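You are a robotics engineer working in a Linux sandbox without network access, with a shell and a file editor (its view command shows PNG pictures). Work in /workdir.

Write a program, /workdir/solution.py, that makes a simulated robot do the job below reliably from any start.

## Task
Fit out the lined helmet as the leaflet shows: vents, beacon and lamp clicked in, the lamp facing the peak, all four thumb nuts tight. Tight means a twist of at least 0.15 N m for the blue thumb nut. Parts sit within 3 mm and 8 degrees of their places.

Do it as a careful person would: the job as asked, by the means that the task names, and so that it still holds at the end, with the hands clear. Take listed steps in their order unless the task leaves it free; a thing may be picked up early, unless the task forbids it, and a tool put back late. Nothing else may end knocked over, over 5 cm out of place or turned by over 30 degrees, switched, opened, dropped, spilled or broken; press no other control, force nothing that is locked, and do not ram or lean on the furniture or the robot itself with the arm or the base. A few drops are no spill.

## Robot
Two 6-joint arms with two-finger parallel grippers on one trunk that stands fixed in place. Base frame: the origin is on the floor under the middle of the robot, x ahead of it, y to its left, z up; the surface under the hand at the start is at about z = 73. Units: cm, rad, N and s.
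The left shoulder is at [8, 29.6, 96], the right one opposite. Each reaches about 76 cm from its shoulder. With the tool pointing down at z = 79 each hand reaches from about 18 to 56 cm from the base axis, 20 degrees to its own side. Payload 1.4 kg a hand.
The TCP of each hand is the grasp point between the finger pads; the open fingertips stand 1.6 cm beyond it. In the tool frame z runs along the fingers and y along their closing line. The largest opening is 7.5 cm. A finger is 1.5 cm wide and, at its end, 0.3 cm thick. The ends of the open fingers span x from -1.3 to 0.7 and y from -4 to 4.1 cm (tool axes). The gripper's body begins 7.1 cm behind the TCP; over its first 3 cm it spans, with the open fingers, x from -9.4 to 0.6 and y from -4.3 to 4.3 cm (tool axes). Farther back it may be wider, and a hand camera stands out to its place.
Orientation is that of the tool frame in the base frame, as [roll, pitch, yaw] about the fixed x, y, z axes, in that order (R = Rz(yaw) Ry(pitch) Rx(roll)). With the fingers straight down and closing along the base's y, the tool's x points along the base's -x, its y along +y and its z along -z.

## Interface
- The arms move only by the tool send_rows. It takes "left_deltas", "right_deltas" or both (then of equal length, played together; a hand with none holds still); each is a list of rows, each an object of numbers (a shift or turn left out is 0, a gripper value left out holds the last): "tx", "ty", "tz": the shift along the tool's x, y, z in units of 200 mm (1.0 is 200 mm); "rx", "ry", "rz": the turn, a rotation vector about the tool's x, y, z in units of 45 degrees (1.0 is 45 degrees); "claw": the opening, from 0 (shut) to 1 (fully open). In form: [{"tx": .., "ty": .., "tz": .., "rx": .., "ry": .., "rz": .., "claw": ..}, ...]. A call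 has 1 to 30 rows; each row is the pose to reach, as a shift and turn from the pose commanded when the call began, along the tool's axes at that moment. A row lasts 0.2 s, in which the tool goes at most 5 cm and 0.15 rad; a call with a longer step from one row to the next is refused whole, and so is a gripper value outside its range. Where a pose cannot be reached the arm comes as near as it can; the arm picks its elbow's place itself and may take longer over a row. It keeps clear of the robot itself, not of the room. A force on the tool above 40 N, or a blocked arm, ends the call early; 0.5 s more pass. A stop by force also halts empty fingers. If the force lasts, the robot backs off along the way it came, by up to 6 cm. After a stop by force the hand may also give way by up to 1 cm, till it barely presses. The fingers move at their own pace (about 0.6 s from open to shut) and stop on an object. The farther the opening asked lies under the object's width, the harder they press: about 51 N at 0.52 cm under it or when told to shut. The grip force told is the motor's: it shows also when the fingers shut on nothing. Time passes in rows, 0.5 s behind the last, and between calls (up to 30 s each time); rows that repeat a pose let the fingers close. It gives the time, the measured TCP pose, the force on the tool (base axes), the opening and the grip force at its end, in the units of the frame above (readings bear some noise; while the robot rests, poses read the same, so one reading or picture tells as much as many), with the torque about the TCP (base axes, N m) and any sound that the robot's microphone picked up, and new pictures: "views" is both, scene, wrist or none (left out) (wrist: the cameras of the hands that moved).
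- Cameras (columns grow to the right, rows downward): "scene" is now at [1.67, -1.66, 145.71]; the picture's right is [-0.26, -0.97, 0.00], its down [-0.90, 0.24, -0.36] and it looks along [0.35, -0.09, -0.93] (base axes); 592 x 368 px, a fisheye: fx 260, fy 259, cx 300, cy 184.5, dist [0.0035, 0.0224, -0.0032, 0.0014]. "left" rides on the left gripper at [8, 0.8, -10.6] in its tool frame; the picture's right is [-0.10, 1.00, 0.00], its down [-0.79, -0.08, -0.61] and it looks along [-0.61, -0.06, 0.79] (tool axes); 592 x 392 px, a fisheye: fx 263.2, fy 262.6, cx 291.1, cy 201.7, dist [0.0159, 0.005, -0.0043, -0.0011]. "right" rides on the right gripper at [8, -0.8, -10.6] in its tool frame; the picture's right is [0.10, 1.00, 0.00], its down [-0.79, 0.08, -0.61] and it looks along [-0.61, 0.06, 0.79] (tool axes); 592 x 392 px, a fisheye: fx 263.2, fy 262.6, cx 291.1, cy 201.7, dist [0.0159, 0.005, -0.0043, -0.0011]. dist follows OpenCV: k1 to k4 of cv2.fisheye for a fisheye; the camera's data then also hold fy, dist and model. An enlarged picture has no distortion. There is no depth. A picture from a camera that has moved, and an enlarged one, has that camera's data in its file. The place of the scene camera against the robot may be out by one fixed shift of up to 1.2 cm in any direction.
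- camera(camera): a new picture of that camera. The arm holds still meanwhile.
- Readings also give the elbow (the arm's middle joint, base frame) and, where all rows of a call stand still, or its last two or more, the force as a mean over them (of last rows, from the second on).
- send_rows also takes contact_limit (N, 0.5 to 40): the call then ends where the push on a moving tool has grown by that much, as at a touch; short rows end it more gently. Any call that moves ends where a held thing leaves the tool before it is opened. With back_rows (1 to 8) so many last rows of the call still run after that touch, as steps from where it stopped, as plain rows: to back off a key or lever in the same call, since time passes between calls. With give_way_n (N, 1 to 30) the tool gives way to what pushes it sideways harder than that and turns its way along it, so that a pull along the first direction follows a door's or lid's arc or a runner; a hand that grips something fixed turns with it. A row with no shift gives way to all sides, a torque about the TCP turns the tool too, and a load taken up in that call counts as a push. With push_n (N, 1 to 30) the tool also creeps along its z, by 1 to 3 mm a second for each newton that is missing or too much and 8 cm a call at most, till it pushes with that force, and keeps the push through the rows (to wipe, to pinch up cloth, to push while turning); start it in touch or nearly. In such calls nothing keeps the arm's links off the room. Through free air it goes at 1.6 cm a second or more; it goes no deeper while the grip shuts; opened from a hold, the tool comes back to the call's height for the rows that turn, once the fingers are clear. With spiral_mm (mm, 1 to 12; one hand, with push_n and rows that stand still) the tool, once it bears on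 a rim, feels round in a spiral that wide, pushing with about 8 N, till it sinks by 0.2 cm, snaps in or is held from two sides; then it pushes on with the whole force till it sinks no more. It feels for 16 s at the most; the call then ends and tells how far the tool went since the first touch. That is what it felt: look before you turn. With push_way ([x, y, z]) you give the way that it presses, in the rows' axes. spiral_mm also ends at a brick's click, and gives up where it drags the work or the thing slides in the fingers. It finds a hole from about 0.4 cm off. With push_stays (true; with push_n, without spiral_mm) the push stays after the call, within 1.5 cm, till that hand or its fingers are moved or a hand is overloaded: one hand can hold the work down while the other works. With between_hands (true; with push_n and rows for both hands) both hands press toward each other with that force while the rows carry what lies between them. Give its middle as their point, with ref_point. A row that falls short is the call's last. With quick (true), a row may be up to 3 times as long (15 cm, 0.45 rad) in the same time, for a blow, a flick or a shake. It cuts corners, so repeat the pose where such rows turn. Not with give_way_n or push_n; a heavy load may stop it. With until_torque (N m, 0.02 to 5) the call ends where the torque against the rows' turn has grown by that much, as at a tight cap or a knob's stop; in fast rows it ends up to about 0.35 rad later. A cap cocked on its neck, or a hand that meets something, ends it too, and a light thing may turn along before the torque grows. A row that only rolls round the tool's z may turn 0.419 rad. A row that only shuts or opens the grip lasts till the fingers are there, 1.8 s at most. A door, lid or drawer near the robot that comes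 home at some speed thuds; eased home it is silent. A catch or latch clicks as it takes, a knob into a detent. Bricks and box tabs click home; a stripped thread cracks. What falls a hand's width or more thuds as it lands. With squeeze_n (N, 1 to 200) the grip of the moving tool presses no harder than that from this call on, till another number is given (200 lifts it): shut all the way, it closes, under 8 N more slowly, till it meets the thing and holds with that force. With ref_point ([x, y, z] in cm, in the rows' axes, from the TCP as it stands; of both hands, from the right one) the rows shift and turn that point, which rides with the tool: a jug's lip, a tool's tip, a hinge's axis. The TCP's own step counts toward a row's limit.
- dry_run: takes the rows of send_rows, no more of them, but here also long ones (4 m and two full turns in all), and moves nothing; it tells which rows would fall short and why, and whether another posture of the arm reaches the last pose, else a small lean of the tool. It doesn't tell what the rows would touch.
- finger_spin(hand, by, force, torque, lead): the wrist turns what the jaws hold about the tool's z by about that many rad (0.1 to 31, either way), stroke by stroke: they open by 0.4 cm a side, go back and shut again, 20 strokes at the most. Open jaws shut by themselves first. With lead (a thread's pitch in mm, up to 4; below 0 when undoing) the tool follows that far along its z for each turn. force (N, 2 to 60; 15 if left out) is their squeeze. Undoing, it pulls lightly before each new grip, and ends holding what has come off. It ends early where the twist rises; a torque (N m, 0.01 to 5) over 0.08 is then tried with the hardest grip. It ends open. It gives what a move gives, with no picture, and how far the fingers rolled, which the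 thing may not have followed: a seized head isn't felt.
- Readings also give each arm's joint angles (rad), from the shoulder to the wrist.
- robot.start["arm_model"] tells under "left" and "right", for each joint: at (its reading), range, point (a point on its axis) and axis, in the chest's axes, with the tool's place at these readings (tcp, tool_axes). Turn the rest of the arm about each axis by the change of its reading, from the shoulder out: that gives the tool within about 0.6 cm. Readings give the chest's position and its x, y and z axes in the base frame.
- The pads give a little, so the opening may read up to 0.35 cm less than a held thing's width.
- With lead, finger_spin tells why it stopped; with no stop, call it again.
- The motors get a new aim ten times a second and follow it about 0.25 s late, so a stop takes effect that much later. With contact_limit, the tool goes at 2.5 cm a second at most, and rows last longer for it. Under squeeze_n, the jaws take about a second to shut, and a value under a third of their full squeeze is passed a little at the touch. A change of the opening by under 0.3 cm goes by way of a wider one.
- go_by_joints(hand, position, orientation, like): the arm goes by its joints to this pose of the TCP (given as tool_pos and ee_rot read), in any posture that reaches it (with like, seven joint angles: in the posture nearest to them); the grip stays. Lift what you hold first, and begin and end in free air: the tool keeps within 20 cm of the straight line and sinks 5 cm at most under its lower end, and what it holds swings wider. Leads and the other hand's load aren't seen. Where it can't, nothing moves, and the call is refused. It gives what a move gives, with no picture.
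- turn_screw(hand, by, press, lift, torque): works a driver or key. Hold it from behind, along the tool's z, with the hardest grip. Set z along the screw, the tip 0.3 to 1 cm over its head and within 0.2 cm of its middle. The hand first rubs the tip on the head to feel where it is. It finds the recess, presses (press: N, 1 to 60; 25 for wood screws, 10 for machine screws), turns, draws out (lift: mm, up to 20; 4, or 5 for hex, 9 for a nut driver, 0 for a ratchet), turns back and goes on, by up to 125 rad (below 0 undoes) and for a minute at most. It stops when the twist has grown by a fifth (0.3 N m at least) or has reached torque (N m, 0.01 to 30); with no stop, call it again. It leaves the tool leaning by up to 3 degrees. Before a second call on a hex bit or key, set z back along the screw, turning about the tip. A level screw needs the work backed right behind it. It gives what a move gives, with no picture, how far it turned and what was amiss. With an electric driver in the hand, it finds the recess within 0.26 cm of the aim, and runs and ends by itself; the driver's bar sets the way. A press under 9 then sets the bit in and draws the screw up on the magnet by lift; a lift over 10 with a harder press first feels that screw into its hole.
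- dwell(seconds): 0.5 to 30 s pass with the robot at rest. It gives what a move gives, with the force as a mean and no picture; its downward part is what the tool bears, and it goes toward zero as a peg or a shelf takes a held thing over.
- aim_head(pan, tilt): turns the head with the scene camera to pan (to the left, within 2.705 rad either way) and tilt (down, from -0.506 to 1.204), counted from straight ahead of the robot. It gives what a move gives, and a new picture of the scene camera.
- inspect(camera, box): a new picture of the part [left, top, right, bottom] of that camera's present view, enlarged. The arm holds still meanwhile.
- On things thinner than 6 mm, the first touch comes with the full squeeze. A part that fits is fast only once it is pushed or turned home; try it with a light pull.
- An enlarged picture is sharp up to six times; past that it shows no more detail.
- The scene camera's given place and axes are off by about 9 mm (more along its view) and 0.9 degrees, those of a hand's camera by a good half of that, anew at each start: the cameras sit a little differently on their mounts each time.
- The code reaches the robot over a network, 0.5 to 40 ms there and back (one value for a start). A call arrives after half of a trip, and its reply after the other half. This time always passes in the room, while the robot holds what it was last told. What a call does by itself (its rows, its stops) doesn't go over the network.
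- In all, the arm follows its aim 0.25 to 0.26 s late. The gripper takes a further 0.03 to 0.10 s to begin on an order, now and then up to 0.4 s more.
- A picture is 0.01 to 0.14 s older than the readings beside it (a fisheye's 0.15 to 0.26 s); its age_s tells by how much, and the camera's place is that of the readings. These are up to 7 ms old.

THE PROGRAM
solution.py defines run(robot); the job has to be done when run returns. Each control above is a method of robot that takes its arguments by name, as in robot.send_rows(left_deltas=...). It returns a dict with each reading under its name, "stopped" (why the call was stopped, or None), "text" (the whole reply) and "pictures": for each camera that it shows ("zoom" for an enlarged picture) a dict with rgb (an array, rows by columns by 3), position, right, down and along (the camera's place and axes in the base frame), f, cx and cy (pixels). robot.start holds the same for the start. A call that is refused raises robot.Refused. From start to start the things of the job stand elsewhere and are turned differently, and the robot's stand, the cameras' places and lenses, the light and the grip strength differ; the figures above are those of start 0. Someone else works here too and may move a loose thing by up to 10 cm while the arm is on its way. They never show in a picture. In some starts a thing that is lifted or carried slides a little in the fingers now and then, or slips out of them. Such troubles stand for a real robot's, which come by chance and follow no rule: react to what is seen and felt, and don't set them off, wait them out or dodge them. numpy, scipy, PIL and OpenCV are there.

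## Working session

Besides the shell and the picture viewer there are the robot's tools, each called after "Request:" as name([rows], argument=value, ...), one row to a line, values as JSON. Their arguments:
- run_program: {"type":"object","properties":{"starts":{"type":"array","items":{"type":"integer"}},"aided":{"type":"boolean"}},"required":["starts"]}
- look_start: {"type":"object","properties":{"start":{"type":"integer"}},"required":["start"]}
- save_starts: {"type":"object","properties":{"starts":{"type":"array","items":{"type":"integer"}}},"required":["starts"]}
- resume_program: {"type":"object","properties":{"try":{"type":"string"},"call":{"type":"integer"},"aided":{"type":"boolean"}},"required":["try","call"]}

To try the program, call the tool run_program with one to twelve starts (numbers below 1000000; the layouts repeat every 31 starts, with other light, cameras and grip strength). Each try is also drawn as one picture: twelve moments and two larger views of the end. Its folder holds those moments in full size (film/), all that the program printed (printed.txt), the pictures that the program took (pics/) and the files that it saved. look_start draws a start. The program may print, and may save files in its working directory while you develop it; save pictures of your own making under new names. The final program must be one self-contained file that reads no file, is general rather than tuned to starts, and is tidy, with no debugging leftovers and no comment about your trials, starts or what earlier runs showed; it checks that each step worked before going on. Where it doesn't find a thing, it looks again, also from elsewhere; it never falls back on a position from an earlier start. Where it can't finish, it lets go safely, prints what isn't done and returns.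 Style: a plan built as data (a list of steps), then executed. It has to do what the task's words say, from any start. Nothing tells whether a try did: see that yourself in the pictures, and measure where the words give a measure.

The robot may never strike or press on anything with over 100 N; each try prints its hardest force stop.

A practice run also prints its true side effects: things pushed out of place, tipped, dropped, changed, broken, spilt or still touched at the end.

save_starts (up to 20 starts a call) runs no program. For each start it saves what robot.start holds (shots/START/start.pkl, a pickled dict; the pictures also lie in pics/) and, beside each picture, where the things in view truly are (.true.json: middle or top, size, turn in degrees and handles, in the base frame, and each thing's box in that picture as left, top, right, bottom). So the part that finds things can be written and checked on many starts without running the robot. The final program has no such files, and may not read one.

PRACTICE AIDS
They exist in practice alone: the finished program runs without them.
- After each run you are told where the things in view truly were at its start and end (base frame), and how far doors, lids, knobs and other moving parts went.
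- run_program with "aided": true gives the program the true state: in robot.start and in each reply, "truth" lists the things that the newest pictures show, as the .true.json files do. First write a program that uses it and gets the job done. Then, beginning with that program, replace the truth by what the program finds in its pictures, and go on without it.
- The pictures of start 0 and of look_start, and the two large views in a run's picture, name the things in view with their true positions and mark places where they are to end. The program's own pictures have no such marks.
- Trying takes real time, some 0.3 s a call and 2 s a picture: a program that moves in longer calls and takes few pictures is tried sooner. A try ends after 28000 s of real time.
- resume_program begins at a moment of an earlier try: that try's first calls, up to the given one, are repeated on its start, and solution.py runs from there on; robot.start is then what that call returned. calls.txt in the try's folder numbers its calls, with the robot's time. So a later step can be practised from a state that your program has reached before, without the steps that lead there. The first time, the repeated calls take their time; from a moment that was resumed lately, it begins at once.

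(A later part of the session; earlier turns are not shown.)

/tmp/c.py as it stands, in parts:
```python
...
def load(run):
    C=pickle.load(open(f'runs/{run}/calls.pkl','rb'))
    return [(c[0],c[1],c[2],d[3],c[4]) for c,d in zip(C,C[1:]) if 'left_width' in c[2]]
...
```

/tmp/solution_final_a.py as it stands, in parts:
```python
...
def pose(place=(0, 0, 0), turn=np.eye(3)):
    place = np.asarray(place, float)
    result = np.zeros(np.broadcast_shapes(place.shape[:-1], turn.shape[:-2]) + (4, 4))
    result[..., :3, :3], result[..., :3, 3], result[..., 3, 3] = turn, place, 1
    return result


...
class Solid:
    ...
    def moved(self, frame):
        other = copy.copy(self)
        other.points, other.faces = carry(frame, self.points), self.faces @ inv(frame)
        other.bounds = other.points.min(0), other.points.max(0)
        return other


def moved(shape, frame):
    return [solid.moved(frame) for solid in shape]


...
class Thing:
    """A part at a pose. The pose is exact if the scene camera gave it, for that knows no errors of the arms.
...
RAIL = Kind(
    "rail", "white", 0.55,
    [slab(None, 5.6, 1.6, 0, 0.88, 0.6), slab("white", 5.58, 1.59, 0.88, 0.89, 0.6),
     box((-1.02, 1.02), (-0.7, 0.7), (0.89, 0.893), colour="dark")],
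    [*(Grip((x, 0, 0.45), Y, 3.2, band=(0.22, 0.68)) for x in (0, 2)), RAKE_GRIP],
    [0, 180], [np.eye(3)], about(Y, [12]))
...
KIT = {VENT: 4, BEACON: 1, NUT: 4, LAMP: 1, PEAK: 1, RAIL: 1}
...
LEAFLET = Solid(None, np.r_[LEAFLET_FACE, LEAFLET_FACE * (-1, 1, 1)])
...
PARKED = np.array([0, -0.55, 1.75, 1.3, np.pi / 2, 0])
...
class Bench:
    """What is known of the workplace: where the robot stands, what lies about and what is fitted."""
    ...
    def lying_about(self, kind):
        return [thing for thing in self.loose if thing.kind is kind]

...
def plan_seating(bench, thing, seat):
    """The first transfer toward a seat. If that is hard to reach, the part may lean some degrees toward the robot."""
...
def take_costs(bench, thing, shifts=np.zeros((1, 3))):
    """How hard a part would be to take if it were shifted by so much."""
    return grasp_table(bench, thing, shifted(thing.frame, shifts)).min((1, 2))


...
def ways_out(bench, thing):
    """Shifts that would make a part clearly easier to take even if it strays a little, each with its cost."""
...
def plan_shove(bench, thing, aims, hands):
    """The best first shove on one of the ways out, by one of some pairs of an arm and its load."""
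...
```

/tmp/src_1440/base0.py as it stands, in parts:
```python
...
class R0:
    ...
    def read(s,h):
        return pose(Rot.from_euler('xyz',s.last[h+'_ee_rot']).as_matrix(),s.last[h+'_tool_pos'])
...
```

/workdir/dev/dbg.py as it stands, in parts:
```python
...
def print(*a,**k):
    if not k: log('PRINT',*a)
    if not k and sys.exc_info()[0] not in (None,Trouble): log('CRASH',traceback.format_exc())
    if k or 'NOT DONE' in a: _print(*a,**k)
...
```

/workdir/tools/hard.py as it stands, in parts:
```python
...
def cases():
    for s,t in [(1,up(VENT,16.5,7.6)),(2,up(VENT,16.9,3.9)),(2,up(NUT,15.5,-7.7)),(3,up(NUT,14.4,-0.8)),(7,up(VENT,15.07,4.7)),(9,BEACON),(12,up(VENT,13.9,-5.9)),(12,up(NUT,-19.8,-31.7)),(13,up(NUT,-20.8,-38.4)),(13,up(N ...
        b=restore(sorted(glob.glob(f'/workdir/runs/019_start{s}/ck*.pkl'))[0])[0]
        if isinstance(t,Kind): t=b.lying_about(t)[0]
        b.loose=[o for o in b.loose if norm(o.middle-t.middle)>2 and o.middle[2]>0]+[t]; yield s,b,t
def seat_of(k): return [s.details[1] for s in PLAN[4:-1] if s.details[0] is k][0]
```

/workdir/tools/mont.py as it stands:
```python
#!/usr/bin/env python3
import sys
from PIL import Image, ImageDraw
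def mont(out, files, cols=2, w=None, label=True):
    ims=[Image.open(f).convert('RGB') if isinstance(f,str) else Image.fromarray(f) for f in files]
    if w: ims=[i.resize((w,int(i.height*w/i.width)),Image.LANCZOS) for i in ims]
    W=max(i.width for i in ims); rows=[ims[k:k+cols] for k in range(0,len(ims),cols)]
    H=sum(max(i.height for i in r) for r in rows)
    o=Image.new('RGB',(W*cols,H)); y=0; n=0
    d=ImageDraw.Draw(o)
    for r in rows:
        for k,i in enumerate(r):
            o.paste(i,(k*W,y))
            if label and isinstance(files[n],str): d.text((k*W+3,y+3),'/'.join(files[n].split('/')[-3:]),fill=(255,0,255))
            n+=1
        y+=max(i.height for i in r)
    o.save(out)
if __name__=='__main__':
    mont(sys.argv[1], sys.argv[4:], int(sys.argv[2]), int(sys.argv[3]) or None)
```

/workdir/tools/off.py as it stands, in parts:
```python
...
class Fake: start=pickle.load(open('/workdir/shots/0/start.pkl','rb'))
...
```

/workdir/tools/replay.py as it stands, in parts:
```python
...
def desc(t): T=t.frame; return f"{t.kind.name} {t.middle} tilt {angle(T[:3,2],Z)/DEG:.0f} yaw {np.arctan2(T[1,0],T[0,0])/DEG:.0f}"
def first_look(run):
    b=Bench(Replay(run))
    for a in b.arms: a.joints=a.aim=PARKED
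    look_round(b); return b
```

```bash
cd /workdir && cat src/h_skills.py src/j_job.py
```

```text
# ---------------------------------------------------------------------------- handling parts

def refit(thing, picture, spread, blockers, axes=np.eye(3), start=None):
    """Fits a part near its known pose. The spread holds for its middle."""
    middle, shape = pose(thing.kind.middle), thing.kind.vivid if thing.middle[2] > ON_HELMET else thing.kind.shape
    fit = fit_edges(moved(shape, inv(middle)), thing.frame @ middle, picture, spread, axes, blockers,
                    (0.15 + max(spread[:3]), 0.3, 0.2, 0.15, 0.1, 0.05), None if start is None else start @ middle)
    return Fit(fit.frame @ inv(middle), fit.support, fit.edges)


def settled(thing, frame):
    """A part's newly found pose, spun like its old one and laid flat where it nearly lies so."""
    kind = thing.kind
    turn = kind.like(frame[:3, :3], thing.frame[:3, :3])
    if norm(rotvec(kind.topple(turn))) < 5 * DEG:
        turn = kind.topple(turn) @ turn
    return pose(carry(frame, kind.middle), turn) @ pose(-kind.middle)


def widest(arm, tools, width, obstacles, most=AMPLE):
    """The widest opening that leaves the fingers room at some poses."""
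    openings, q = width + np.linspace(most, SNUG, 7), arm.solve(np.array(tools))[0]
    room = np.array([arm.room(q, opening, obstacles, 0.4) for opening in openings])
    return openings[(room >= room[-1] - 0.03).all(1).argmax()]


def vantage(bench, arm, thing, tool, opening):
    """A roomy pose of the tool, as near to a given one as may be, from which the hand's camera sees a part.

    After looks that missed their part, it is sought farther off. The beacon's dome alone does not show how it lies.
    """
    shares = np.linspace(np.clip(0.25 * (bench.misses - 1), 0, 0.6), 1, 1200)[:, None]
    tools = nudged(tool, RANDOM.normal(shares * (0, 0, 8, 0, 0, 0), shares * np.repeat([5, 0.5], 3)))
    q, slack = arm.solve(tools)
    for other in tools[(slack > 0.04) & (arm.room(q, opening, bench.obstacles(arm), 1) > 0.8)]:
        view, blockers = Picture(arm.lens, other @ arm.mount), bench.screens(arm, other, opening) + bench.others(thing)
        is_end_on = thing.kind is BEACON and angle(view.eye - thing.middle, thing.frame[:3, 2]) < 35 * DEG
        if not is_end_on and in_sight(view, thing, blockers):
            return other
    return tool


def watch(bench, arm, thing, tool, opening=None):
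    """Brings a hand near a pose and looks at a part from there. Gives the step to how it truly lies."""
    bench.park(but=arm)
    arm.go(vantage(bench, arm, thing, tool, opening or arm.opening), bench.obstacles(arm), opening)
    arm.anchor()
    picture = arm.look(ball(thing.middle, thing.kind.radius + 1.5))
    fit = locate(thing.kind, picture, thing.middle, 1.5, bench.screens(arm) + bench.others(thing), thing.frame[:3, :3])
    bench.misses = bench.misses + 1 if fit.support < 0.45 else 0
    if bench.misses:
        bench.loose.remove(thing)
        known = list(bench.loose)
        bench.survey([ball(thing.middle, 13)], arm)
        for found in [other for other in bench.lying_about(thing.kind) if other not in known][:1]:
            bench.loose[bench.loose.index(found)], thing.frame, thing.is_exact = thing, found.frame, False
        return np.full(6, np.inf)
    seen = Thing(thing.kind, settled(thing, fit.frame))
    turn = thing.kind.difference(seen.frame[:3, :3], thing.frame[:3, :3])
    thing.is_exact &= norm(seen.middle - thing.middle) < 1 and turn < 6 * DEG
    if thing.is_exact and fit.support > 0.65:
        arm.calibration.learn([seen.middle], [thing.middle])
        seen.frame = settled(thing, arm.camera @ inv(picture.frame) @ fit.frame)
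    before, thing.frame = thing.frame, grounded(thing.kind, seen.frame, arm.camera[:3, 3])
    return step_between(before, thing.frame)


def shove(bench, thing, push, leeway):
    """Pushes a part, if it lies where it was thought to, and looks where it has gone."""
    arm, lift = push.arm, way_up(push.tool, push.way)
    arm.grip(0)
    step = watch(bench, arm, thing, shifted(push.tool, lift))
    if norm(step[:3]) < 0.3 + leeway and norm(step[3:]) < 20 * DEG:
        arm.go(shifted(push.tool, lift), bench.obstacles(arm))
        arm.glide(push.tool, pace=0.4)
        thing.frame, thing.is_exact = shifted(thing.frame, push.length * push.way), False
        arm.glide(shifted(push.tool, (push.length + RUN_UP) * push.way), pace=0.2)
        arm.back_off(-RUN_UP * push.way)
        arm.back_off(lift)
        watch(bench, arm, thing, arm.tool)


def approach(bench, transfer, leeway):
    """Brings a hand over a part and looks at it. Tells whether the grasp that was planned will do."""
    arm, thing, opening = transfer.arm, transfer.thing, transfer.width + AMPLE
    tool = thing.frame @ transfer.grasp
    lift = 4 * way_back(tool)
    step = watch(bench, arm, thing, shifted(tool, lift), opening)
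    tool = thing.frame @ transfer.grasp
    tools, around = shifted(tool, np.outer([0, 0.5], lift)), bench.obstacles(arm, but=thing)
    q, slack = arm.solve(tools)
    room = arm.room(q, transfer.width + SNUG, around, 0.5, caution=3)
    if norm(step[:3]) > 0.8 or norm(step[3:]) > 0.15 + leeway or slack.min() < 0.035 or room.min() < 0.05 - leeway / 3:
        return False
    if norm(step_between(arm.tool, shifted(tool, lift)) * np.repeat([1, 10], 3)) > 1.5:
        arm.go(tools[1], bench.obstacles(arm), widest(arm, tools, transfer.width, around))
    return True


def sight_part(bench, arm, thing):
    """Where the hand's camera finds the part that the fingers are about to take, unless it is hidden.

    A picture tells little about how far off the part is, so that may change only slightly.
    """
    blockers, spread = bench.screens(arm) + bench.others(thing) + SURFACES[1:], np.array([0.3, 0.3, 0.1])
    for doubt, enough, starts in ((1, 0.6, []), (3, 0.4, shifted(thing.frame, 0.3 * circle(4)))):
        picture = arm.look(ball(thing.middle, thing.kind.radius + 0.5))
        play = np.r_[spread * (1, 1, doubt), doubt * np.array([0.005, 0.005, 0.015])]
        fit = max((refit(thing, picture, play, [*blockers, bench.shelf(0.25 * doubt)], start=start)
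                   for start in (thing.frame, *starts)), key=lambda fit: fit.support)
        if fit.edges >= 20 and fit.support > enough:
            frame, ray = settled(thing, fit.frame), unit(thing.middle - picture.eye)
            farther = (carry(frame, thing.kind.middle) - thing.middle) @ (ray / spread ** 2) / norm(ray / spread) ** 2
            return shifted(frame, ray * (np.clip(farther, -0.2, 0.2) * ramp(fit.support, 0.6, 0.9) - farther))
        if fit.edges < 35:
            return thing.frame
        arm.rest()
    raise Trouble(f"the {thing.kind.name} is not where it was")


def take_hold(bench, arm, thing, grasp, width):
    """Steers the fingers round a part by sight and shuts them. Gives the part's pose in the tool."""
    kind, tool = thing.kind, thing.frame @ grasp
    over = shifted(tool, 1.8 * way_back(tool))
    opening = widest(arm, [tool, over], width, bench.obstacles(arm))
    arm.glide(over, opening=opening)
    for stage in range(4):
        frame = sight_part(bench, arm, thing)
        tool, thing.frame = frame @ grasp, grounded(kind, frame, arm.camera[:3, 3])
        gap = carry(tool, PAD) - carry(arm.tool, PAD)
        if stage == 0:
            arm.glide(shifted(tool, 0.05 * Z), pace=0.4)
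        elif norm(gap) > 0.17 and stage < 3 and not arm.is_bearing():
            arm.inch(carry(arm.tool, PAD), gap, [1, 3, 4])
        else:
            break
    arm.grip(0, squeeze=12)
    arm.grip(0)
    if abs(arm.opening + 0.15 - width) > 0.4:
        arm.grip(opening)
        raise Trouble(f"the fingers missed the {kind.name}")
    return shifted(inv(grasp), gap @ arm.tool[:3, :3] * (1, 0, 1))


def pick(bench, transfer):
    arm, thing = transfer.arm, transfer.thing
    bench.loose.remove(thing)
    arm.load = Thing(thing.kind, take_hold(bench, arm, thing, transfer.grasp, transfer.width))
    arm.taken_at = thing.frame @ transfer.grasp
    arm.back_off(4 * way_back(arm.tool))
    check_load(bench, arm)


def let_go(bench, arm, way):
    arm.glide(arm.tool)
    arm.load = None
    arm.grip(arm.opening + 0.45)
    arm.grip(widest(arm, [arm.tool], arm.opening - 0.3, bench.obstacles(arm)) + 0.1)
    arm.back_off(way)


def set_down(bench, arm, tool):
    """Puts the held part on the bench, with the tool as near to a pose as the bench lets it."""
    lowest = np.r_[carry(arm.load.frame, arm.load.kind.points), hand_balls(arm.opening)[0]]
    tool = shifted(tool, -Z * clearances(SURFACES, carry(tool, lowest), 0).min())
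    arm.go(shifted(tool, 3.5 * way_back(tool)), bench.obstacles(arm))
    arm.glide(shifted(tool, 0.6 * Z))
    arm.glide(shifted(tool, -0.1 * Z), pace=0.2)
    thing = Thing(arm.load.kind, tool @ arm.load.frame)
    let_go(bench, arm, 4 * way_back(tool))
    bench.loose.append(thing)


def check_load(bench, arm):
    """Looks how the part sits in the fingers now, and tells whether it is made out.

    A change counts only if it explains the picture clearly better.
    """
    kind, tool = arm.load.kind, arm.tool
    if arm.opening < 0.5:
        arm.load = None
        raise Trouble(f"the {kind.name} slipped out of the fingers")
    thing, blockers = Thing(kind, tool @ arm.load.frame), bench.screens(arm.holding(None))
    picture, spread = arm.look(ball(thing.middle, kind.radius + 0.5)), np.array([0.12, 0.05, 0.12, 0.01, 0.04, 0.01])
    fits = [(0, refit(thing, picture, spread / 1000, blockers, tool[:3, :3])),
            (0.05, refit(thing, picture, spread, blockers, tool[:3, :3]))]
    if fits[1][1].support < 0.75:
        patch = Patch(picture, kind, thing.middle, 1.5, blockers)
        for _, turn in likely_turns(patch, about(tool[:3, 1], range(-60, 61, 6)) @ thing.frame[:3, :3], 4):
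            start = pose(picture.eye + patch.range * patch.match(turn)[1] - turn @ kind.middle, turn)
            fit = refit(thing, picture, (0.6, 0.1, 0.6, 0.06, 0.4, 0.06), blockers, tool[:3, :3], start)
            fits.append((0.17 if fit.support > 0.62 else 1, fit))
    fit = max(fits, key=lambda entry: entry[1].support - entry[0])[1]
    if fit.support > 0.4 and fit.edges > 25:
        arm.load.frame = inv(tool) @ fit.frame
    return fit.support > 0.4


# ---------------------------------------------------------------------------- calibration

def fingertips(arm):
    """Where the hand's camera sees the fingertips: pairs of a point of the tool and a ray in the camera's axes."""
    pictures, openings = [], []
    arm.travel(PARKED - 0.55 * np.eye(6)[3], [])
    for opening in (WIDE_OPEN, 1.6, 4.4):
        arm.grip(opening)
        pictures.append(arm.look(carry(arm.tool, [(0.6, y, 1.6) for y in (-5.5, 5.5)])))
        openings.append(arm.opening)
    shades = np.array([cv2.GaussianBlur(picture.rgb.mean(2), (0, 0), 1) for picture in pictures])
    behind, pairs = shades.max(0), []
    for picture, shade, opening in zip(pictures, shades, openings):
        black = np.median(shade[shade < 0.75 * behind])
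        mask = (shade < (behind + black) / 2) & (shade < 0.85 * behind)
        _, labels, stats, middles = cv2.connectedComponentsWithStats(mask.astype(np.uint8))
        largest = np.argsort(-stats[1:, cv2.CC_STAT_AREA])[:2] + 1
        for side, label in zip((-1, 1), sorted(largest, key=lambda label: middles[label, 0])):
            rows, columns = np.nonzero(labels == label)
            pixel = np.array([columns[rows < rows.min() + 2].mean(), rows.min() - 0.5])
            pairs.append(((0.6, side * (opening / 2 + 0.18), 1.6), picture.rays(pixel) @ picture.frame[:3, :3]))
    return np.array(pairs)


class Calibration:
    """Learns the errors of an arm's readings and of its camera's mount from what that camera sees."""
    SPREAD = np.repeat([0.6, 0.012, 0.035, 1, 0.015, 0.003], [3, 3, 6, 3, 4, 2])

    def __init__(self, arm, stand):
        self.arm, self.stand, self.tips = arm, stand, fingertips(arm)
        self.errors, self.sights = np.zeros(len(self.SPREAD)), np.zeros((0, 12))
        self.learn([], [])

    def misfit(self, errors):
        arm, (joints, seen, true) = self.arm, np.split(self.sights, (6, 9), axis=1)
        arm.mount, arm.offsets, arm.sag = nudged(MOUNTS[arm.name], errors[:6]), errors[6:12], errors[15:19]
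        arm.stand = nudged(np.eye(4), np.r_[errors[12:15], errors[19:], 0]) @ self.stand
        gaps = [errors / self.SPREAD / 2, (unit(carry(inv(arm.mount), self.tips[:, 0])) - self.tips[:, 1]) / 0.001]
        if len(joints):
            gaps.append((carry(arm.tool_at(joints) @ arm.mount, seen[:, None])[:, 0] - true) / 0.1)
        return np.concatenate(gaps, axis=None)

    def learn(self, seen, true):
        """Takes in that some points, as the camera now sees them, truly lie elsewhere."""
        for point, place in zip(seen, true):
            self.sights = np.vstack([self.sights, np.r_[self.arm.joints, carry(inv(self.arm.camera), point), place]])
        self.errors = least_squares(self.misfit, self.errors, x_scale=self.SPREAD, loss="soft_l1").x
        self.misfit(self.errors)


def spread_out(points, count):
    """The numbers of some points that lie far apart, beginning with the one in the middle."""
    chosen = [norm(points - points.mean(0), axis=1).argmin()]
    while len(chosen) < min(count, len(points)):
        chosen.append(norm(points[:, None] - points[chosen], axis=2).min(1).argmax())
    return chosen


def calibrate(bench, name):
    """Shows a hand's camera its fingers, the helmet from several sides and parts all over the bench."""
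    arm, views = next(arm for arm in bench.arms if arm.name == name), 0
    arm.calibration = Calibration(arm, bench.stand)
    choices, steep = viewpoints(arm, CROWN + 2 * Y, bench.obstacles(arm), (21, 30), 5, count=8000)
    choices = choices[steep > min(0.55, np.median(steep))]
    choices, marks = choices[spread_out(choices / (choices.std(0) + 0.05), 14)], CROWN + 18 * circle(3)
    for q in [choices[0], *sorted(choices[1:7], key=lambda q: q[5]), *choices[7:]]:
        arm.travel(q, bench.obstacles(arm), WIDE_OPEN)
        arm.rest()
        picture, doubt = arm.look(CROWN + 2 * Y + 9.5 * circle(12)), 1 if views < 2 else 0.5
        fit = seek_helmet(picture, np.eye(4), np.repeat([1.3, 0.035], 3) * doubt, fingers(arm.tool, arm.opening))
        if fit.support > 0.55 and fit.edges > 120:
            arm.calibration.learn(carry(fit.frame, marks), marks)
            views += 1
        if views == 7:
            break
    if views < 4:
        raise Trouble(f"the {name} hand's camera does not make out the helmet")
    things = [thing for thing in bench.loose if thing.is_exact and arm.side * thing.middle[1] < 10]
    for number in spread_out(np.array([CROWN, *(thing.middle for thing in things)]), 5):
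        if number:
            thing = things[number - 1]
            choices, steep = viewpoints(arm, thing.middle, bench.obstacles(arm), (17, 22), 2.5)
            if len(choices) and thing in bench.loose:
                watch(bench, arm, thing, arm.tool_at(choices[np.abs(steep - 0.75).argmin()]), WIDE_OPEN)
    bench.park()


# ---------------------------------------------------------------------------- the job

def fetch(bench, kind, plan):
    """Takes up a part. If need be it is first sought, shoved within reach, or set down and taken anew."""
    for count in range(25):
        if bench.missing(kind):
            search(bench, [kind])
        if not bench.lying_about(kind):
            raise Trouble(f"a {kind.name} is not to be found")
        transfer = choose_transfer(bench, kind, plan)
        if np.isinf(transfer.cost):
            if not bring_near(bench, transfer.thing):
                break
            continue
        with transfer.arm.trying(transfer.thing.frame @ transfer.grasp):
            if approach(bench, transfer, leeway=0.07 * (count % 5)):
                pick(bench, transfer)
                if transfer.is_last:
                    return transfer
                set_down(bench, transfer.arm, transfer.target @ inv(transfer.arm.load.frame))
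    raise Trouble(f"no hand can take the {kind.name}")


def bring_near(bench, thing):
    """Shoves a part to where it is easier to take, and tells whether there was a way to.

    Where the fingertips would do that poorly, the rail serves as a rake.
    """
    arms, aims, count = bench.arms, ways_out(bench, thing), 0
    rails = [rail for rail in bench.lying_about(RAIL) if rail is not thing]
    bare = plan_shove(bench, thing, aims, [(arm, None) for arm in arms]).cost
    if rails and bare > 2:
        costs = rake_costs(bench, thing, aims)
        plan = partial(plan_chain, bench, ends=2 * costs)
        if costs.min() < bare - 1 and np.isfinite(plan(rails[0]).cost):
            arms = [fetch(bench, RAIL, plan).arm]
    while count < 10 and thing in bench.loose:
        push = plan_shove(bench, thing, aims, [(arm, arm.load) for arm in arms])
        if np.isinf(push.cost):
            break
        shove(bench, thing, push, leeway=0.1 * (count % 3))
        aims = [(cost, shift) for cost, shift in ways_out(bench, thing) if unit(shift) @ push.way > -0.6]
        count += 1
    if arms[0].load:
        check_load(bench, arms[0])
        set_down(bench, arms[0], arms[0].taken_at)
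    return count > 0


def is_awkward(bench, thing):
    """Whether a part will be hard to take when its turn comes. By the table's edge, a shove is the last resort."""
    later = copy.copy(bench)
    later.loose = [other for other in bench.loose if other.kind in ORDER[ORDER.index(thing.kind):]]
    is_by_edge = floor_under(thing.middle + 3 * circle(4)).min() < 0
    return take_costs(later, thing)[0] > (8 if is_by_edge else 3.5)


def gather(bench):
    """Seeks the parts that are hidden from the head, and brings those nearer that a hand can hardly take."""
    for _ in range(3):
        if any(map(bench.missing, KIT)):
            search(bench)
        shoved = [thing in bench.loose and is_awkward(bench, thing) and bring_near(bench, thing)
                  for thing in list(bench.loose)]
        if not any(shoved):
            break


def fit_part(bench, kind, seat, put, fasten):
    """Puts a part in its seat unless one is there already, and makes it fast."""
    if not bench.fitted_at(seat):
        transfer = fetch(bench, kind, partial(plan_seating, bench, seat=seat))
        arm, over = transfer.arm, shifted(bench.helmet @ transfer.target, (seat.depth + 1.1) * Z)
        with arm.trying(bench.helmet @ transfer.target @ transfer.grasp):
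            arm.go(over @ inv(arm.load.frame), bench.obstacles(arm))
            put(bench, arm, transfer.target, seat)
    thing = bench.fitted_at(seat)
    if fasten and not thing.is_fast:
        fasten(bench, thing, seat)
        thing.frame, thing.is_fast = seat.frame, True


@dataclass(eq=False)
class Step:
    title: str
    skill: object
    details: tuple

    def is_undone(self, bench):
        """Whether the part that this step fits is off its seat or loose on it."""
        if self.skill is not fit_part:
            return False
        _, seat, _, fasten = self.details
        return not bench.fitted_at(seat) or bool(fasten) and not bench.fitted_at(seat).is_fast


def fitting(title, kind, place, depth, put, fasten=None):
    seat = Seat(pose(place, about(Z, 0 if kind.is_round else -90)), depth)
    return Step(title, fit_part, (kind, seat, put, fasten))


PLAN = [
    Step("find the helmet and the parts", look_round, ()),
    Step("learn where the left hand truly is", calibrate, ("left",)),
    Step("learn where the right hand truly is", calibrate, ("right",)),
    Step("bring every part within reach", gather, ()),
    fitting("click in the far front vent", VENT, (5.2, -2.8, 14.24), 0.78, plug_in, press_home),
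    fitting("click in the far rear vent", VENT, (5.2, 3.2, 14.24), 0.78, plug_in, press_home),
    fitting("click in the near front vent", VENT, (-5.2, -2.8, 14.24), 0.78, plug_in, press_home),
    fitting("click in the near rear vent", VENT, (-5.2, 3.2, 14.24), 0.78, plug_in, press_home),
    fitting("click in the beacon", BEACON, (0, 9.4, 14.24), 0.78, plug_in, press_home),
    fitting("lay the rail on its studs", RAIL, (0, 0, 14.8), 1.8, put_on_studs),
    fitting("screw the rail's rear thumb nut tight", NUT, (0, 4.2, 15.7), 0.9, start_nut, tighten),
    fitting("screw the rail's front thumb nut tight", NUT, (0, -4.2, 15.7), 0.9, start_nut, tighten),
    fitting("lay the peak on its studs", PEAK, (0, -9, 13), 2.1, put_on_studs),
    fitting("screw the peak's far thumb nut tight", NUT, (3.8, -9, 14.2), 0.9, start_nut, tighten),
    fitting("screw the peak's near thumb nut tight", NUT, (-3.8, -9, 14.2), 0.9, start_nut, tighten),
    fitting("click in the lamp, facing the peak", LAMP, (0, 0, 15.78), 0.72, plug_in, press_home),
    Step("check that every part is in its place", look_round, ()),
]
ORDER = [step.details[0] for step in PLAN if step.skill is fit_part]


def make_safe(bench):
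    """Frees both hands, puts what they hold back on the bench and parks them. A part that is stuck is left."""
    for arm in bench.arms:
        arm.rest()
        if arm.opening < 0.5:
            arm.load = None
        elif not arm.load and arm.is_gripping:
            arm.grip(arm.opening + 1)
        if arm.room(arm.joints, arm.opening, bench.obstacles(arm)) < 1:
            way = 3 * (Z if carry(arm.tool, PAD)[2] > ON_HELMET else way_back(arm.tool))
            start = arm.tool
            arm.back_off(way)
            if arm.load and arm.is_held_back():
                arm.glide(start, pace=0.2)
                let_go(bench, arm, way)
        if arm.load:
            set_down(bench, arm, arm.taken_at)
    bench.park()


def carry_out(bench, step, attempts=8):
    """Does a step, after each mishap from a fresh look. Tells whether it got done."""
    for attempt in range(attempts):
        try:
            if attempt:
                make_safe(bench)
                look_round(bench)
            step.skill(bench, *step.details)
            return True
        except Exception as trouble:
            print(f"{step.title}: {trouble}")
    return False


def run(robot):
    bench, due = Bench(robot), PLAN
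    for _ in range(2 * len(PLAN)):
        if not due or not carry_out(bench, due[0]):
            break
        bench.heed_pops()
        due = [step for step in PLAN if step in due[1:] or step.is_undone(bench)]
    if due:
        print("Not done: " + "; ".join(step.title for step in due))
    carry_out(bench, Step("clear the hands", make_safe, ()))
```

```bash
cd /workdir && cat tools/off.py tools/hard.py tools/lay.py; cat tools/ed.py
```

```text
import sys,glob,pickle,time; sys.path.insert(0,'/workdir/tools')
exec(compile(''.join(open(f).read() for f in sorted(glob.glob('/workdir/src/[a-z]_*.py'))),'/workdir/solution.py','exec'))
from mont import mont
np.set_printoptions(suppress=True,precision=2,linewidth=200,legacy='1.25')
class Fake: start=pickle.load(open('/workdir/shots/0/start.pkl','rb'))
def restore(path,robot=None):
    K={k.name:k for k in (VENT,BEACON,NUT,LAMP,RAIL,PEAK)}
    class U(pickle.Unpickler):
        def persistent_load(s,n): return robot if n=='robot' else globals()[n[6:]] if n.startswith('class ') else K[n]
    return U(open(path,'rb')).load()[0]
def pit(T): return round(np.arctan2(-T[2,0],-T[2,2])/DEG)
import json,re
def pic(run,call,frame=np.eye(4)):
    C=[int(l.split()[0]) for l in open(f'/workdir/runs/{run}/calls.txt') if l.strip().endswith('inspect')]
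    F=sorted(glob.glob(f'/workdir/runs/{run}/pics/*_zoom.png'),key=lambda f:int(f.split('/')[-1].split('_')[0])); assert len(C)==len(F),(len(C),len(F))
    f=F[C.index(call)]; d=json.load(open(f[:-3]+'json')); d['rgb']=cv2.imread(f)[...,::-1]; return Picture(d,frame)
def cks(run): return sorted(int(re.findall(r'ck(\d+)',f)[0]) for f in glob.glob(f'/workdir/runs/{run}/ck*.pkl'))
def ck(run,call=0): return restore(f"/workdir/runs/{run}/ck{max([c for c in cks(run) if c<=call] or cks(run)[:1])}.pkl")

Arm.pops=[]; Arm.shunned=[]; Bench.misses=0
def view(run,call,k,load=None):
    "bench, arm k with its joints at the inspect call, and that picture"
    bench,_=ck(run,call); arm=bench.arms[k]; C={c[0]:c for c in pickle.load(open(f'/workdir/runs/{run}/calls.pkl','rb'))}; m=call
    while 'left_width' not in C[m][2]: m-=1
    arm.note({**C[m][2],'text':''}); arm.load=load
    return bench,arm,pic(run,call,arm.camera)
def dd(s): return np.r_[s[:3],s[3:]/DEG]
exec(open('/workdir/tools/off.py').read())
def up(k,x,y,z=0): return Thing(k,k.lying(np.eye(3),np.array([x,y,z])))
def cases():
    for s,t in [(1,up(VENT,16.5,7.6)),(2,up(VENT,16.9,3.9)),(2,up(NUT,15.5,-7.7)),(3,up(NUT,14.4,-0.8)),(7,up(VENT,15.07,4.7)),(9,BEACON),(12,up(VENT,13.9,-5.9)),(12,up(NUT,-19.8,-31.7)),(13,up(NUT,-20.8,-38.4)),(13,up(NUT,-20.3,-6.6)),(14,up(VENT,16.3,9.1)),(14,up(VENT,11.9,30.4,1.2)),(14,RAIL),(15,up(VENT,13.8,-4.1))]:
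        b=restore(sorted(glob.glob(f'/workdir/runs/019_start{s}/ck*.pkl'))[0])[0]
        if isinstance(t,Kind): t=b.lying_about(t)[0]
        b.loose=[o for o in b.loose if norm(o.middle-t.middle)>2 and o.middle[2]>0]+[t]; yield s,b,t
def seat_of(k): return [s.details[1] for s in PLAN[4:-1] if s.details[0] is k][0]
import json,glob,numpy as np
S={'vent plug':'V','red beacon':'B','blue thumb nut':'N','helmet lamp':'L','lamp rail':'R','helmet peak':'P','lined helmet':'H'}
def layout(s):
    T={}
    for f in glob.glob(f'/workdir/shots/{s}/pics/*.true.json'):
        for t in json.load(open(f))['things']: T[(t['name'],tuple(t['centre']))]=t
    H=([t['centre'] for t in T.values() if t['name']=='lined helmet']+[np.add(t['centre'],(2.5,2,0)).tolist() for t in T.values() if 'board' in t['name']]+[None])[0]
    if H is None: return (0,0,0),[]
    return H,[(S[t['name']],np.array(t['centre'])-(H[0],H[1],73),t['tilt'],t['yaw']) for t in T.values() if S.get(t['name'],'H')!='H']
if __name__=='__main__':
    A=[(s,*t) for s in range(31) for t in layout(s)[1]]
    for k in 'VBLNRP':
        P=np.array([a[2] for a in A if a[1]==k]); print(k,len(P),P.min(0).round(1),P.max(0).round(1),'tilts',sorted((a[3],a[0]) for a in A if a[1]==k and a[3]>2))
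    print(sorted(tuple(layout(s)[0][:2]) for s in range(31)))
def sub(f,*pairs):
    import glob
    f=(glob.glob(f'/workdir/src/{f}_*.py') or [f])[0]; s=open(f).read()
    for a,b in pairs:
        if isinstance(a,tuple):
            assert s.count(a[0])==1,(f,a[0],s.count(a[0])); i=s.index(a[0]); j=s.index(a[1],i+1) if a[1] else len(s); s=s[:i]+b+s[j:]
        else:
            assert s.count(a)==1,(f,a,s.count(a)); s=s.replace(a,b)
    open(f,'w').write(s)
```

```bash
cd /workdir && python3 tools/lay.py && cat > tools/stress.py <<'EOF'
exec(open('/workdir/tools/gen.py').read().split("if __name__")[0])
KN={k.name:k for k in KIT}
def ideal(h):
    b=Bench(Fake()); b.stand=pose((-h[0],-h[1],-73)); b.leaflet=LEAFLET.moved(pose((32,-26,0)))
    for a in b.arms: a.stand=b.stand; a.joints=a.aim=PARKED
    return b
CASES=pickle.load(open('/workdir/cases.pkl','rb'))
def case(n):
    name,T,h=CASES[n]; b=ideal(h); t=Thing(KN[name],T); b.loose=[t]; return b,t
if __name__=='__main__':
    names=sys.argv[1].split(','); 
    for n,(name,T,h) in enumerate(CASES):
        if name.split()[-1] not in names: continue
        b,t=case(n); t0=time.time()
        c=take_costs(b,t)[0]; s=plan_seating(b,t,seat_of(t.kind)).cost if np.isfinite(c) else np.inf; msg=''
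        if c>3.5 or np.isinf(s):
            aims=ways_out(b,t); p=plan_shove(b,t,aims,[(a,None) for a in b.arms]); msg=f'aims {len(aims)} shove {p.cost:.1f}'+(' STUCK' if np.isinf(s) and np.isinf(p.cost) else '')
        print(n,desc(t),h,f'take {c:.1f} seat {s:.1f}',msg,f'{time.time()-t0:.0f}s',flush=True)
EOF
export OMP_NUM_THREADS=1; (timeout 560 python3 tools/stress.py rail,peak,lamp > tmp/st1.txt 2>&1 &) ; timeout 560 python3 tools/stress.py vent,beacon,nut > tmp/st2.txt 2>&1; wc -l tmp/st?.txt; grep -c STUCK tmp/st?.txt; grep STUCK tmp/st?.txt | cut -c1-150
```

```text
V 112 [-20.9  -5.9   0.9] [17.  40.8  2.5] tilts [(13, 20), (13, 25), (15, 6), (54, 3), (54, 6), (54, 9), (54, 18), (54, 24), (61, 21), (62, 27), (62, 30), (90, 7), (90, 14), (90, 26), (180, 2), (180, 3), (180, 21), (180, 23), (180, 30)]
B 30 [-17.2   2.2   1.4] [28.3 41.2  2.9] tilts [(42, 1), (42, 24), (90, 2), (90, 9), (90, 10), (90, 19), (90, 22), (90, 26), (100, 7), (158, 12)]
L 30 [-21.2   1.4   1.7] [17.2 41.5  3.2] tilts [(10, 20), (33, 23), (90, 0), (90, 14), (90, 16), (90, 26), (90, 30)]
N 118 [-21.1 -46.1   0.7] [9.8 0.5 1.9] tilts [(48, 6), (90, 3), (90, 8), (90, 8), (90, 17), (90, 21), (90, 22), (90, 23), (180, 26)]
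R 30 [-20.3 -48.5   0.4] [ 7.  -8.   1.6] tilts [(9, 0), (9, 15), (13, 22), (14, 4), (14, 14), (15, 9), (25, 25), (25, 27), (26, 30)]
P 30 [-16.  -45.3   1.5] [  7.  -20.4   2.7] tilts [(7, 25), (7, 28)]
[(0, 0), (37.5, -10.0), (37.5, 0.0), (37.5, 10.0), (42.5, -10.0), (42.5, -5.0), (42.5, -5.0), (42.5, -5.0), (42.5, -5.0), (42.5, 0.0), (42.5, 5.0), (42.5, 5.0), (42.5, 10.0), (42.5, 10.0), (42.5, 10.0), (47.5, -10.0), (47.5, -5.0), (47.5, -5.0), (47.5, 0.0), (47.5, 0.0), (47.5, 5.0), (47.5, 5.0), (47.5, 5.0), (47.5, 5.0), (47.5, 10.0), (52.5, -5.0), (52.5, -5.0), (52.5, -5.0), (52.5, -5.0), (52.5, 5.0), (57.5, -10.0)]
  240 tmp/st1.txt
  240 tmp/st2.txt
  480 total
tmp/st1.txt:0
tmp/st2.txt:8
tmp/st2.txt:37 vent [11.49 10.8   2.16] tilt 180 yaw 160 (37.5, 10) take 0.5 seat inf aims 0 shove inf STUCK 14s
tmp/st2.txt:46 vent [14.71  1.39  0.96] tilt 0 yaw -87 (47.5, -5) take inf seat inf aims 7 shove inf STUCK 9s
tmp/st2.txt:51 vent [13.49  3.75  1.1 ] tilt 15 yaw -157 (57.5, 5) take inf seat inf aims 2 shove inf STUCK 4s
tmp/st2.txt:85 beacon [14.23  0.37  1.6 ] tilt 41 yaw 168 (57.5, -5) take inf seat inf aims 1 shove inf STUCK 1s
tmp/st2.txt:88 beacon [16.8  17.01  1.71] tilt 0 yaw 12 (57.5, -5) take inf seat inf aims 5 shove inf STUCK 5s
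tmp/st2.txt:93 beacon [13.8  33.94  1.73] tilt 144 yaw -179 (52.5, -5) take 0.5 seat inf aims 0 shove inf STUCK 5s
tmp/st2.txt:150 beacon [14.86  8.04  1.7 ] tilt 0 yaw -7 (57.5, 10) take inf seat inf aims 2 shove inf STUCK 4s
tmp/st2.txt:165 thumb nut [13.59 -6.53  1.05] tilt 42 yaw -167 (57.5, 5) take inf seat inf aims 1 shove inf STUCK 2s
```

```bash
cd /workdir && grep -h aims tmp/st1.txt | cut -c1-130; echo; grep -h aims tmp/st2.txt | grep -v STUCK | cut -c1-130; cat runs/032_start25/printed.txt | head
```

```text
244 lamp [14.93  7.08  1.81] tilt 41 yaw 74 (47.5, 10) take inf seat inf aims 4 shove 4.1 5s
249 lamp [14.9   2.39  2.06] tilt 65 yaw 180 (47.5, 5) take inf seat inf aims 7 shove 1.7 3s
252 lamp [14.77 33.52  1.93] tilt 90 yaw -167 (57.5, -5) take inf seat inf aims 2 shove 0.3 0s
283 lamp [15.33 22.1   1.71] tilt 90 yaw 108 (57.5, -10) take inf seat inf aims 1 shove 7.4 1s
292 lamp [-19.98  32.2    1.7 ] tilt 90 yaw 56 (37.5, -5) take inf seat inf aims 6 shove 5.6 4s
299 lamp [-3.66 34.8   3.01] tilt 42 yaw 129 (47.5, 10) take inf seat inf aims 6 shove 0.0 1s
301 lamp [15.08 28.5   1.95] tilt 51 yaw 52 (47.5, -10) take inf seat inf aims 6 shove 0.4 1s
309 lamp [14.54  6.46  1.81] tilt 41 yaw 123 (42.5, 0) take inf seat inf aims 3 shove 1.1 2s
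402 rail [  4.58 -35.26   1.65] tilt 0 yaw -72 (57.5, 5) take inf seat inf aims 6 shove 0.1 1s
443 rail [-16.24 -40.92   1.19] tilt 30 yaw -180 (42.5, 0) take inf seat inf aims 4 shove 0.5 2s
459 rail [  8.44 -28.2    1.65] tilt 0 yaw -105 (57.5, -5) take inf seat inf aims 4 shove 0.0 2s

9 vent [-11.44  30.17   2.5 ] tilt 76 yaw 33 (37.5, 5) take inf seat inf aims 7 shove 0.1 6s
28 vent [-18.92  -1.63   1.42] tilt 148 yaw 165 (42.5, 10) take inf seat inf aims 7 shove 0.9 13s
33 vent [-18.53   6.77   1.26] tilt 66 yaw -129 (42.5, -10) take inf seat inf aims 7 shove 1.2 10s
54 vent [-18.71  10.65   1.3 ] tilt 90 yaw 28 (42.5, 10) take inf seat inf aims 6 shove 3.0 7s
59 vent [-18.64  -2.47   1.2 ] tilt 59 yaw 42 (42.5, -10) take inf seat inf aims 7 shove 1.5 10s
90 beacon [13.94  6.19  1.71] tilt 0 yaw 72 (47.5, -5) take inf seat inf aims 7 shove 4.0 10s
120 beacon [14.89 26.08  1.4 ] tilt 90 yaw -90 (57.5, 10) take inf seat inf aims 6 shove 0.7 1s
152 beacon [ 5.88 20.75  2.81] tilt 41 yaw 77 (52.5, -10) take inf seat inf aims 7 shove 1.3 6s
155 beacon [14.78  3.4   1.4 ] tilt 90 yaw 93 (47.5, -10) take inf seat inf aims 4 shove 5.9 3s
171 thumb nut [11.73 -6.04  2.25] tilt 50 yaw 102 (47.5, -10) take inf seat inf aims 2 shove 6.3 4s
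203 thumb nut [13.27 -0.83  1.08] tilt 91 yaw 92 (42.5, -10) take inf seat inf aims 7 shove 5.4 8s
211 thumb nut [13.56 -2.52  1.02] tilt 29 yaw -161 (42.5, 5) take 3.7 seat 8.0 aims 3 shove 3.1 8s
lay the rail on its studs: no hand can take the rail
lay the rail on its studs: no hand can take the rail
lay the rail on its studs: no hand can take the rail
lay the rail on its studs: no hand can take the rail
lay the rail on its studs: no hand can take the rail
lay the rail on its studs: no hand can take the rail
lay the rail on its studs: no hand can take the rail
lay the rail on its studs: no hand can take the rail
Not done: lay the rail on its studs; screw the rail's rear thumb nut tight; screw the rail's front thumb nut tight; lay the peak on its studs; screw the peak's far thumb nut tight; screw the peak's near thumb nut tight; click in the lamp, facing the peak; check that every part is in its place
```

```bash
cd /workdir && export OMP_NUM_THREADS=1 && grep -h "rail" tmp/st1.txt | awk '{for(i=1;i<=NF;i++) if($i=="tilt" && $(i+1)>16) print}' | cut -c1-120; cat > tmp/t1.py <<'EOF'
exec(open('/workdir/tools/stress.py').read().split("if __name__=='__main__':\n    names")[0])
for run in ('032_start25','032_start27','032_start30'):
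    b=first_look(run); print(run,inv(b.stand)[:3,3])
    for t in b.loose: print('  ',desc(t))
    for t in b.lying_about(RAIL):
        print(t.frame); print(take_costs(b,t)); aims=ways_out(b,t); print(aims); print(plan_shove(b,t,aims,[(a,None) for a in b.arms]).cost)
EOF
python3 tmp/t1.py
```

```text
403 rail [-18.08 -15.63   1.44] tilt 22 yaw -102 (42.5, 5) take 0.9 seat 5.6  1s
417 rail [ -5.71 -40.26   1.58] tilt 21 yaw -18 (52.5, 10) take 0.5 seat 5.8  1s
435 rail [-18.95 -41.4    1.2 ] tilt 18 yaw -100 (57.5, 5) take 0.8 seat 11.5  1s
443 rail [-16.24 -40.92   1.19] tilt 30 yaw -180 (42.5, 0) take inf seat inf aims 4 shove 0.5 2s
473 rail [-17.89 -29.14   1.51] tilt 26 yaw -100 (47.5, 5) take 1.0 seat 1.7  0s
032_start25 [41.47 -1.53 72.98]
   vent [-19.57  16.2    0.96] tilt 0 yaw 6
   vent [15.31 11.2   0.96] tilt 0 yaw 5
   vent [16.52 21.61  0.96] tilt 0 yaw -24
   vent [-2.55 21.51  2.68] tilt 13 yaw -151
   beacon [-16.26   2.18   2.95] tilt 6 yaw 3
   thumb nut [-19.06 -29.79   0.77] tilt 2 yaw 6
   thumb nut [  8.04 -20.07   1.96] tilt 0 yaw 168
   thumb nut [  3.01 -21.39   1.95] tilt 0 yaw 0
   thumb nut [  1.64 -26.97   1.96] tilt 1 yaw 6
   lamp [15.38  1.36  1.9 ] tilt 0 yaw -95
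   peak [-16.01 -42.15   2.19] tilt 7 yaw 173
   rail [  1.45 -41.23   1.13] tilt 25 yaw 0
[[  1.    -0.    -0.     1.45]
 [  0.     0.91  -0.42 -41.04]
 [  0.     0.42   0.91   0.73]
 [  0.     0.     0.     1.  ]]
[inf]
[(3.4474333789528897, array([ -0., -20.,   0.]))]
inf
032_start27 [ 47.52 -10.93  72.48]
   vent [-17.25  27.08   2.17] tilt 1 yaw -152
   vent [-6.33 39.29  0.96] tilt 0 yaw -9
   vent [-18.63  14.78   1.23] tilt 62 yaw -179
   beacon [-12.85  37.88   1.72] tilt 2 yaw -3
   thumb nut [ -6.23 -23.91   1.95] tilt 0 yaw 139
   thumb nut [-19.82 -12.12   0.77] tilt 2 yaw -7
   thumb nut [-16.24  -6.91   1.96] tilt 0 yaw -11
   thumb nut [-20.81  -0.81   0.78] tilt 2 yaw 9
   lamp [16.79 22.27  1.9 ] tilt 0 yaw 104
   peak [ -1.09 -34.5    2.71] tilt 0 yaw -101
   rail [-18.89 -29.4    1.14] tilt 23 yaw 90
[[  0.    -0.92  -0.39 -18.71]
 [  1.    -0.     0.01 -29.41]
 [ -0.01  -0.39   0.92   0.73]
 [  0.     0.     0.     1.  ]]
[3.98]
[(1.1681324115734206, array([-2.75,  0.  ,  0.  ])), (1.169906128814136, array([-2.77, -1.6 ,  0.  ])), (1.284090312120294, array([-2.77,  1.6 ,  0.  ])), (1.4538993490242313, array([-2.4 , -4.16,  0.  ])), (1.5995275499965627, array([-2.4 ,  4.16,  0.  ]))]
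4.2759278964788106
032_start30 [42.31  7.13 71.75]
   vent [-6.04 38.19  0.96] tilt 0 yaw 7
   vent [-15.84   0.38   2.16] tilt 1 yaw 6
   vent [ 8.76 40.14  0.98] tilt 179 yaw 152
   vent [ 3.52 37.32  1.15] tilt 54 yaw 100
   beacon [-15.76  11.26   2.91] tilt 0 yaw 5
   thumb nut [  0.08 -17.43   1.96] tilt 0 yaw -13
   thumb nut [  4.89 -18.52   1.96] tilt 1 yaw 94
   thumb nut [  6.58 -37.43   1.95] tilt 0 yaw 4
   thumb nut [-13.34  -4.23   1.96] tilt 0 yaw -3
   lamp [-14.58  24.5    2.91] tilt 90 yaw 117
   peak [  4.92 -28.21   2.74] tilt 1 yaw -90
   rail [-18.43 -19.77   1.64] tilt 1 yaw 96
[[ -0.11  -0.99  -0.02 -18.42]
 [  0.99  -0.11   0.   -19.77]
 [ -0.    -0.02   1.     1.2 ]
 [  0.     0.     0.     1.  ]]
[0.66]
[]
inf
```

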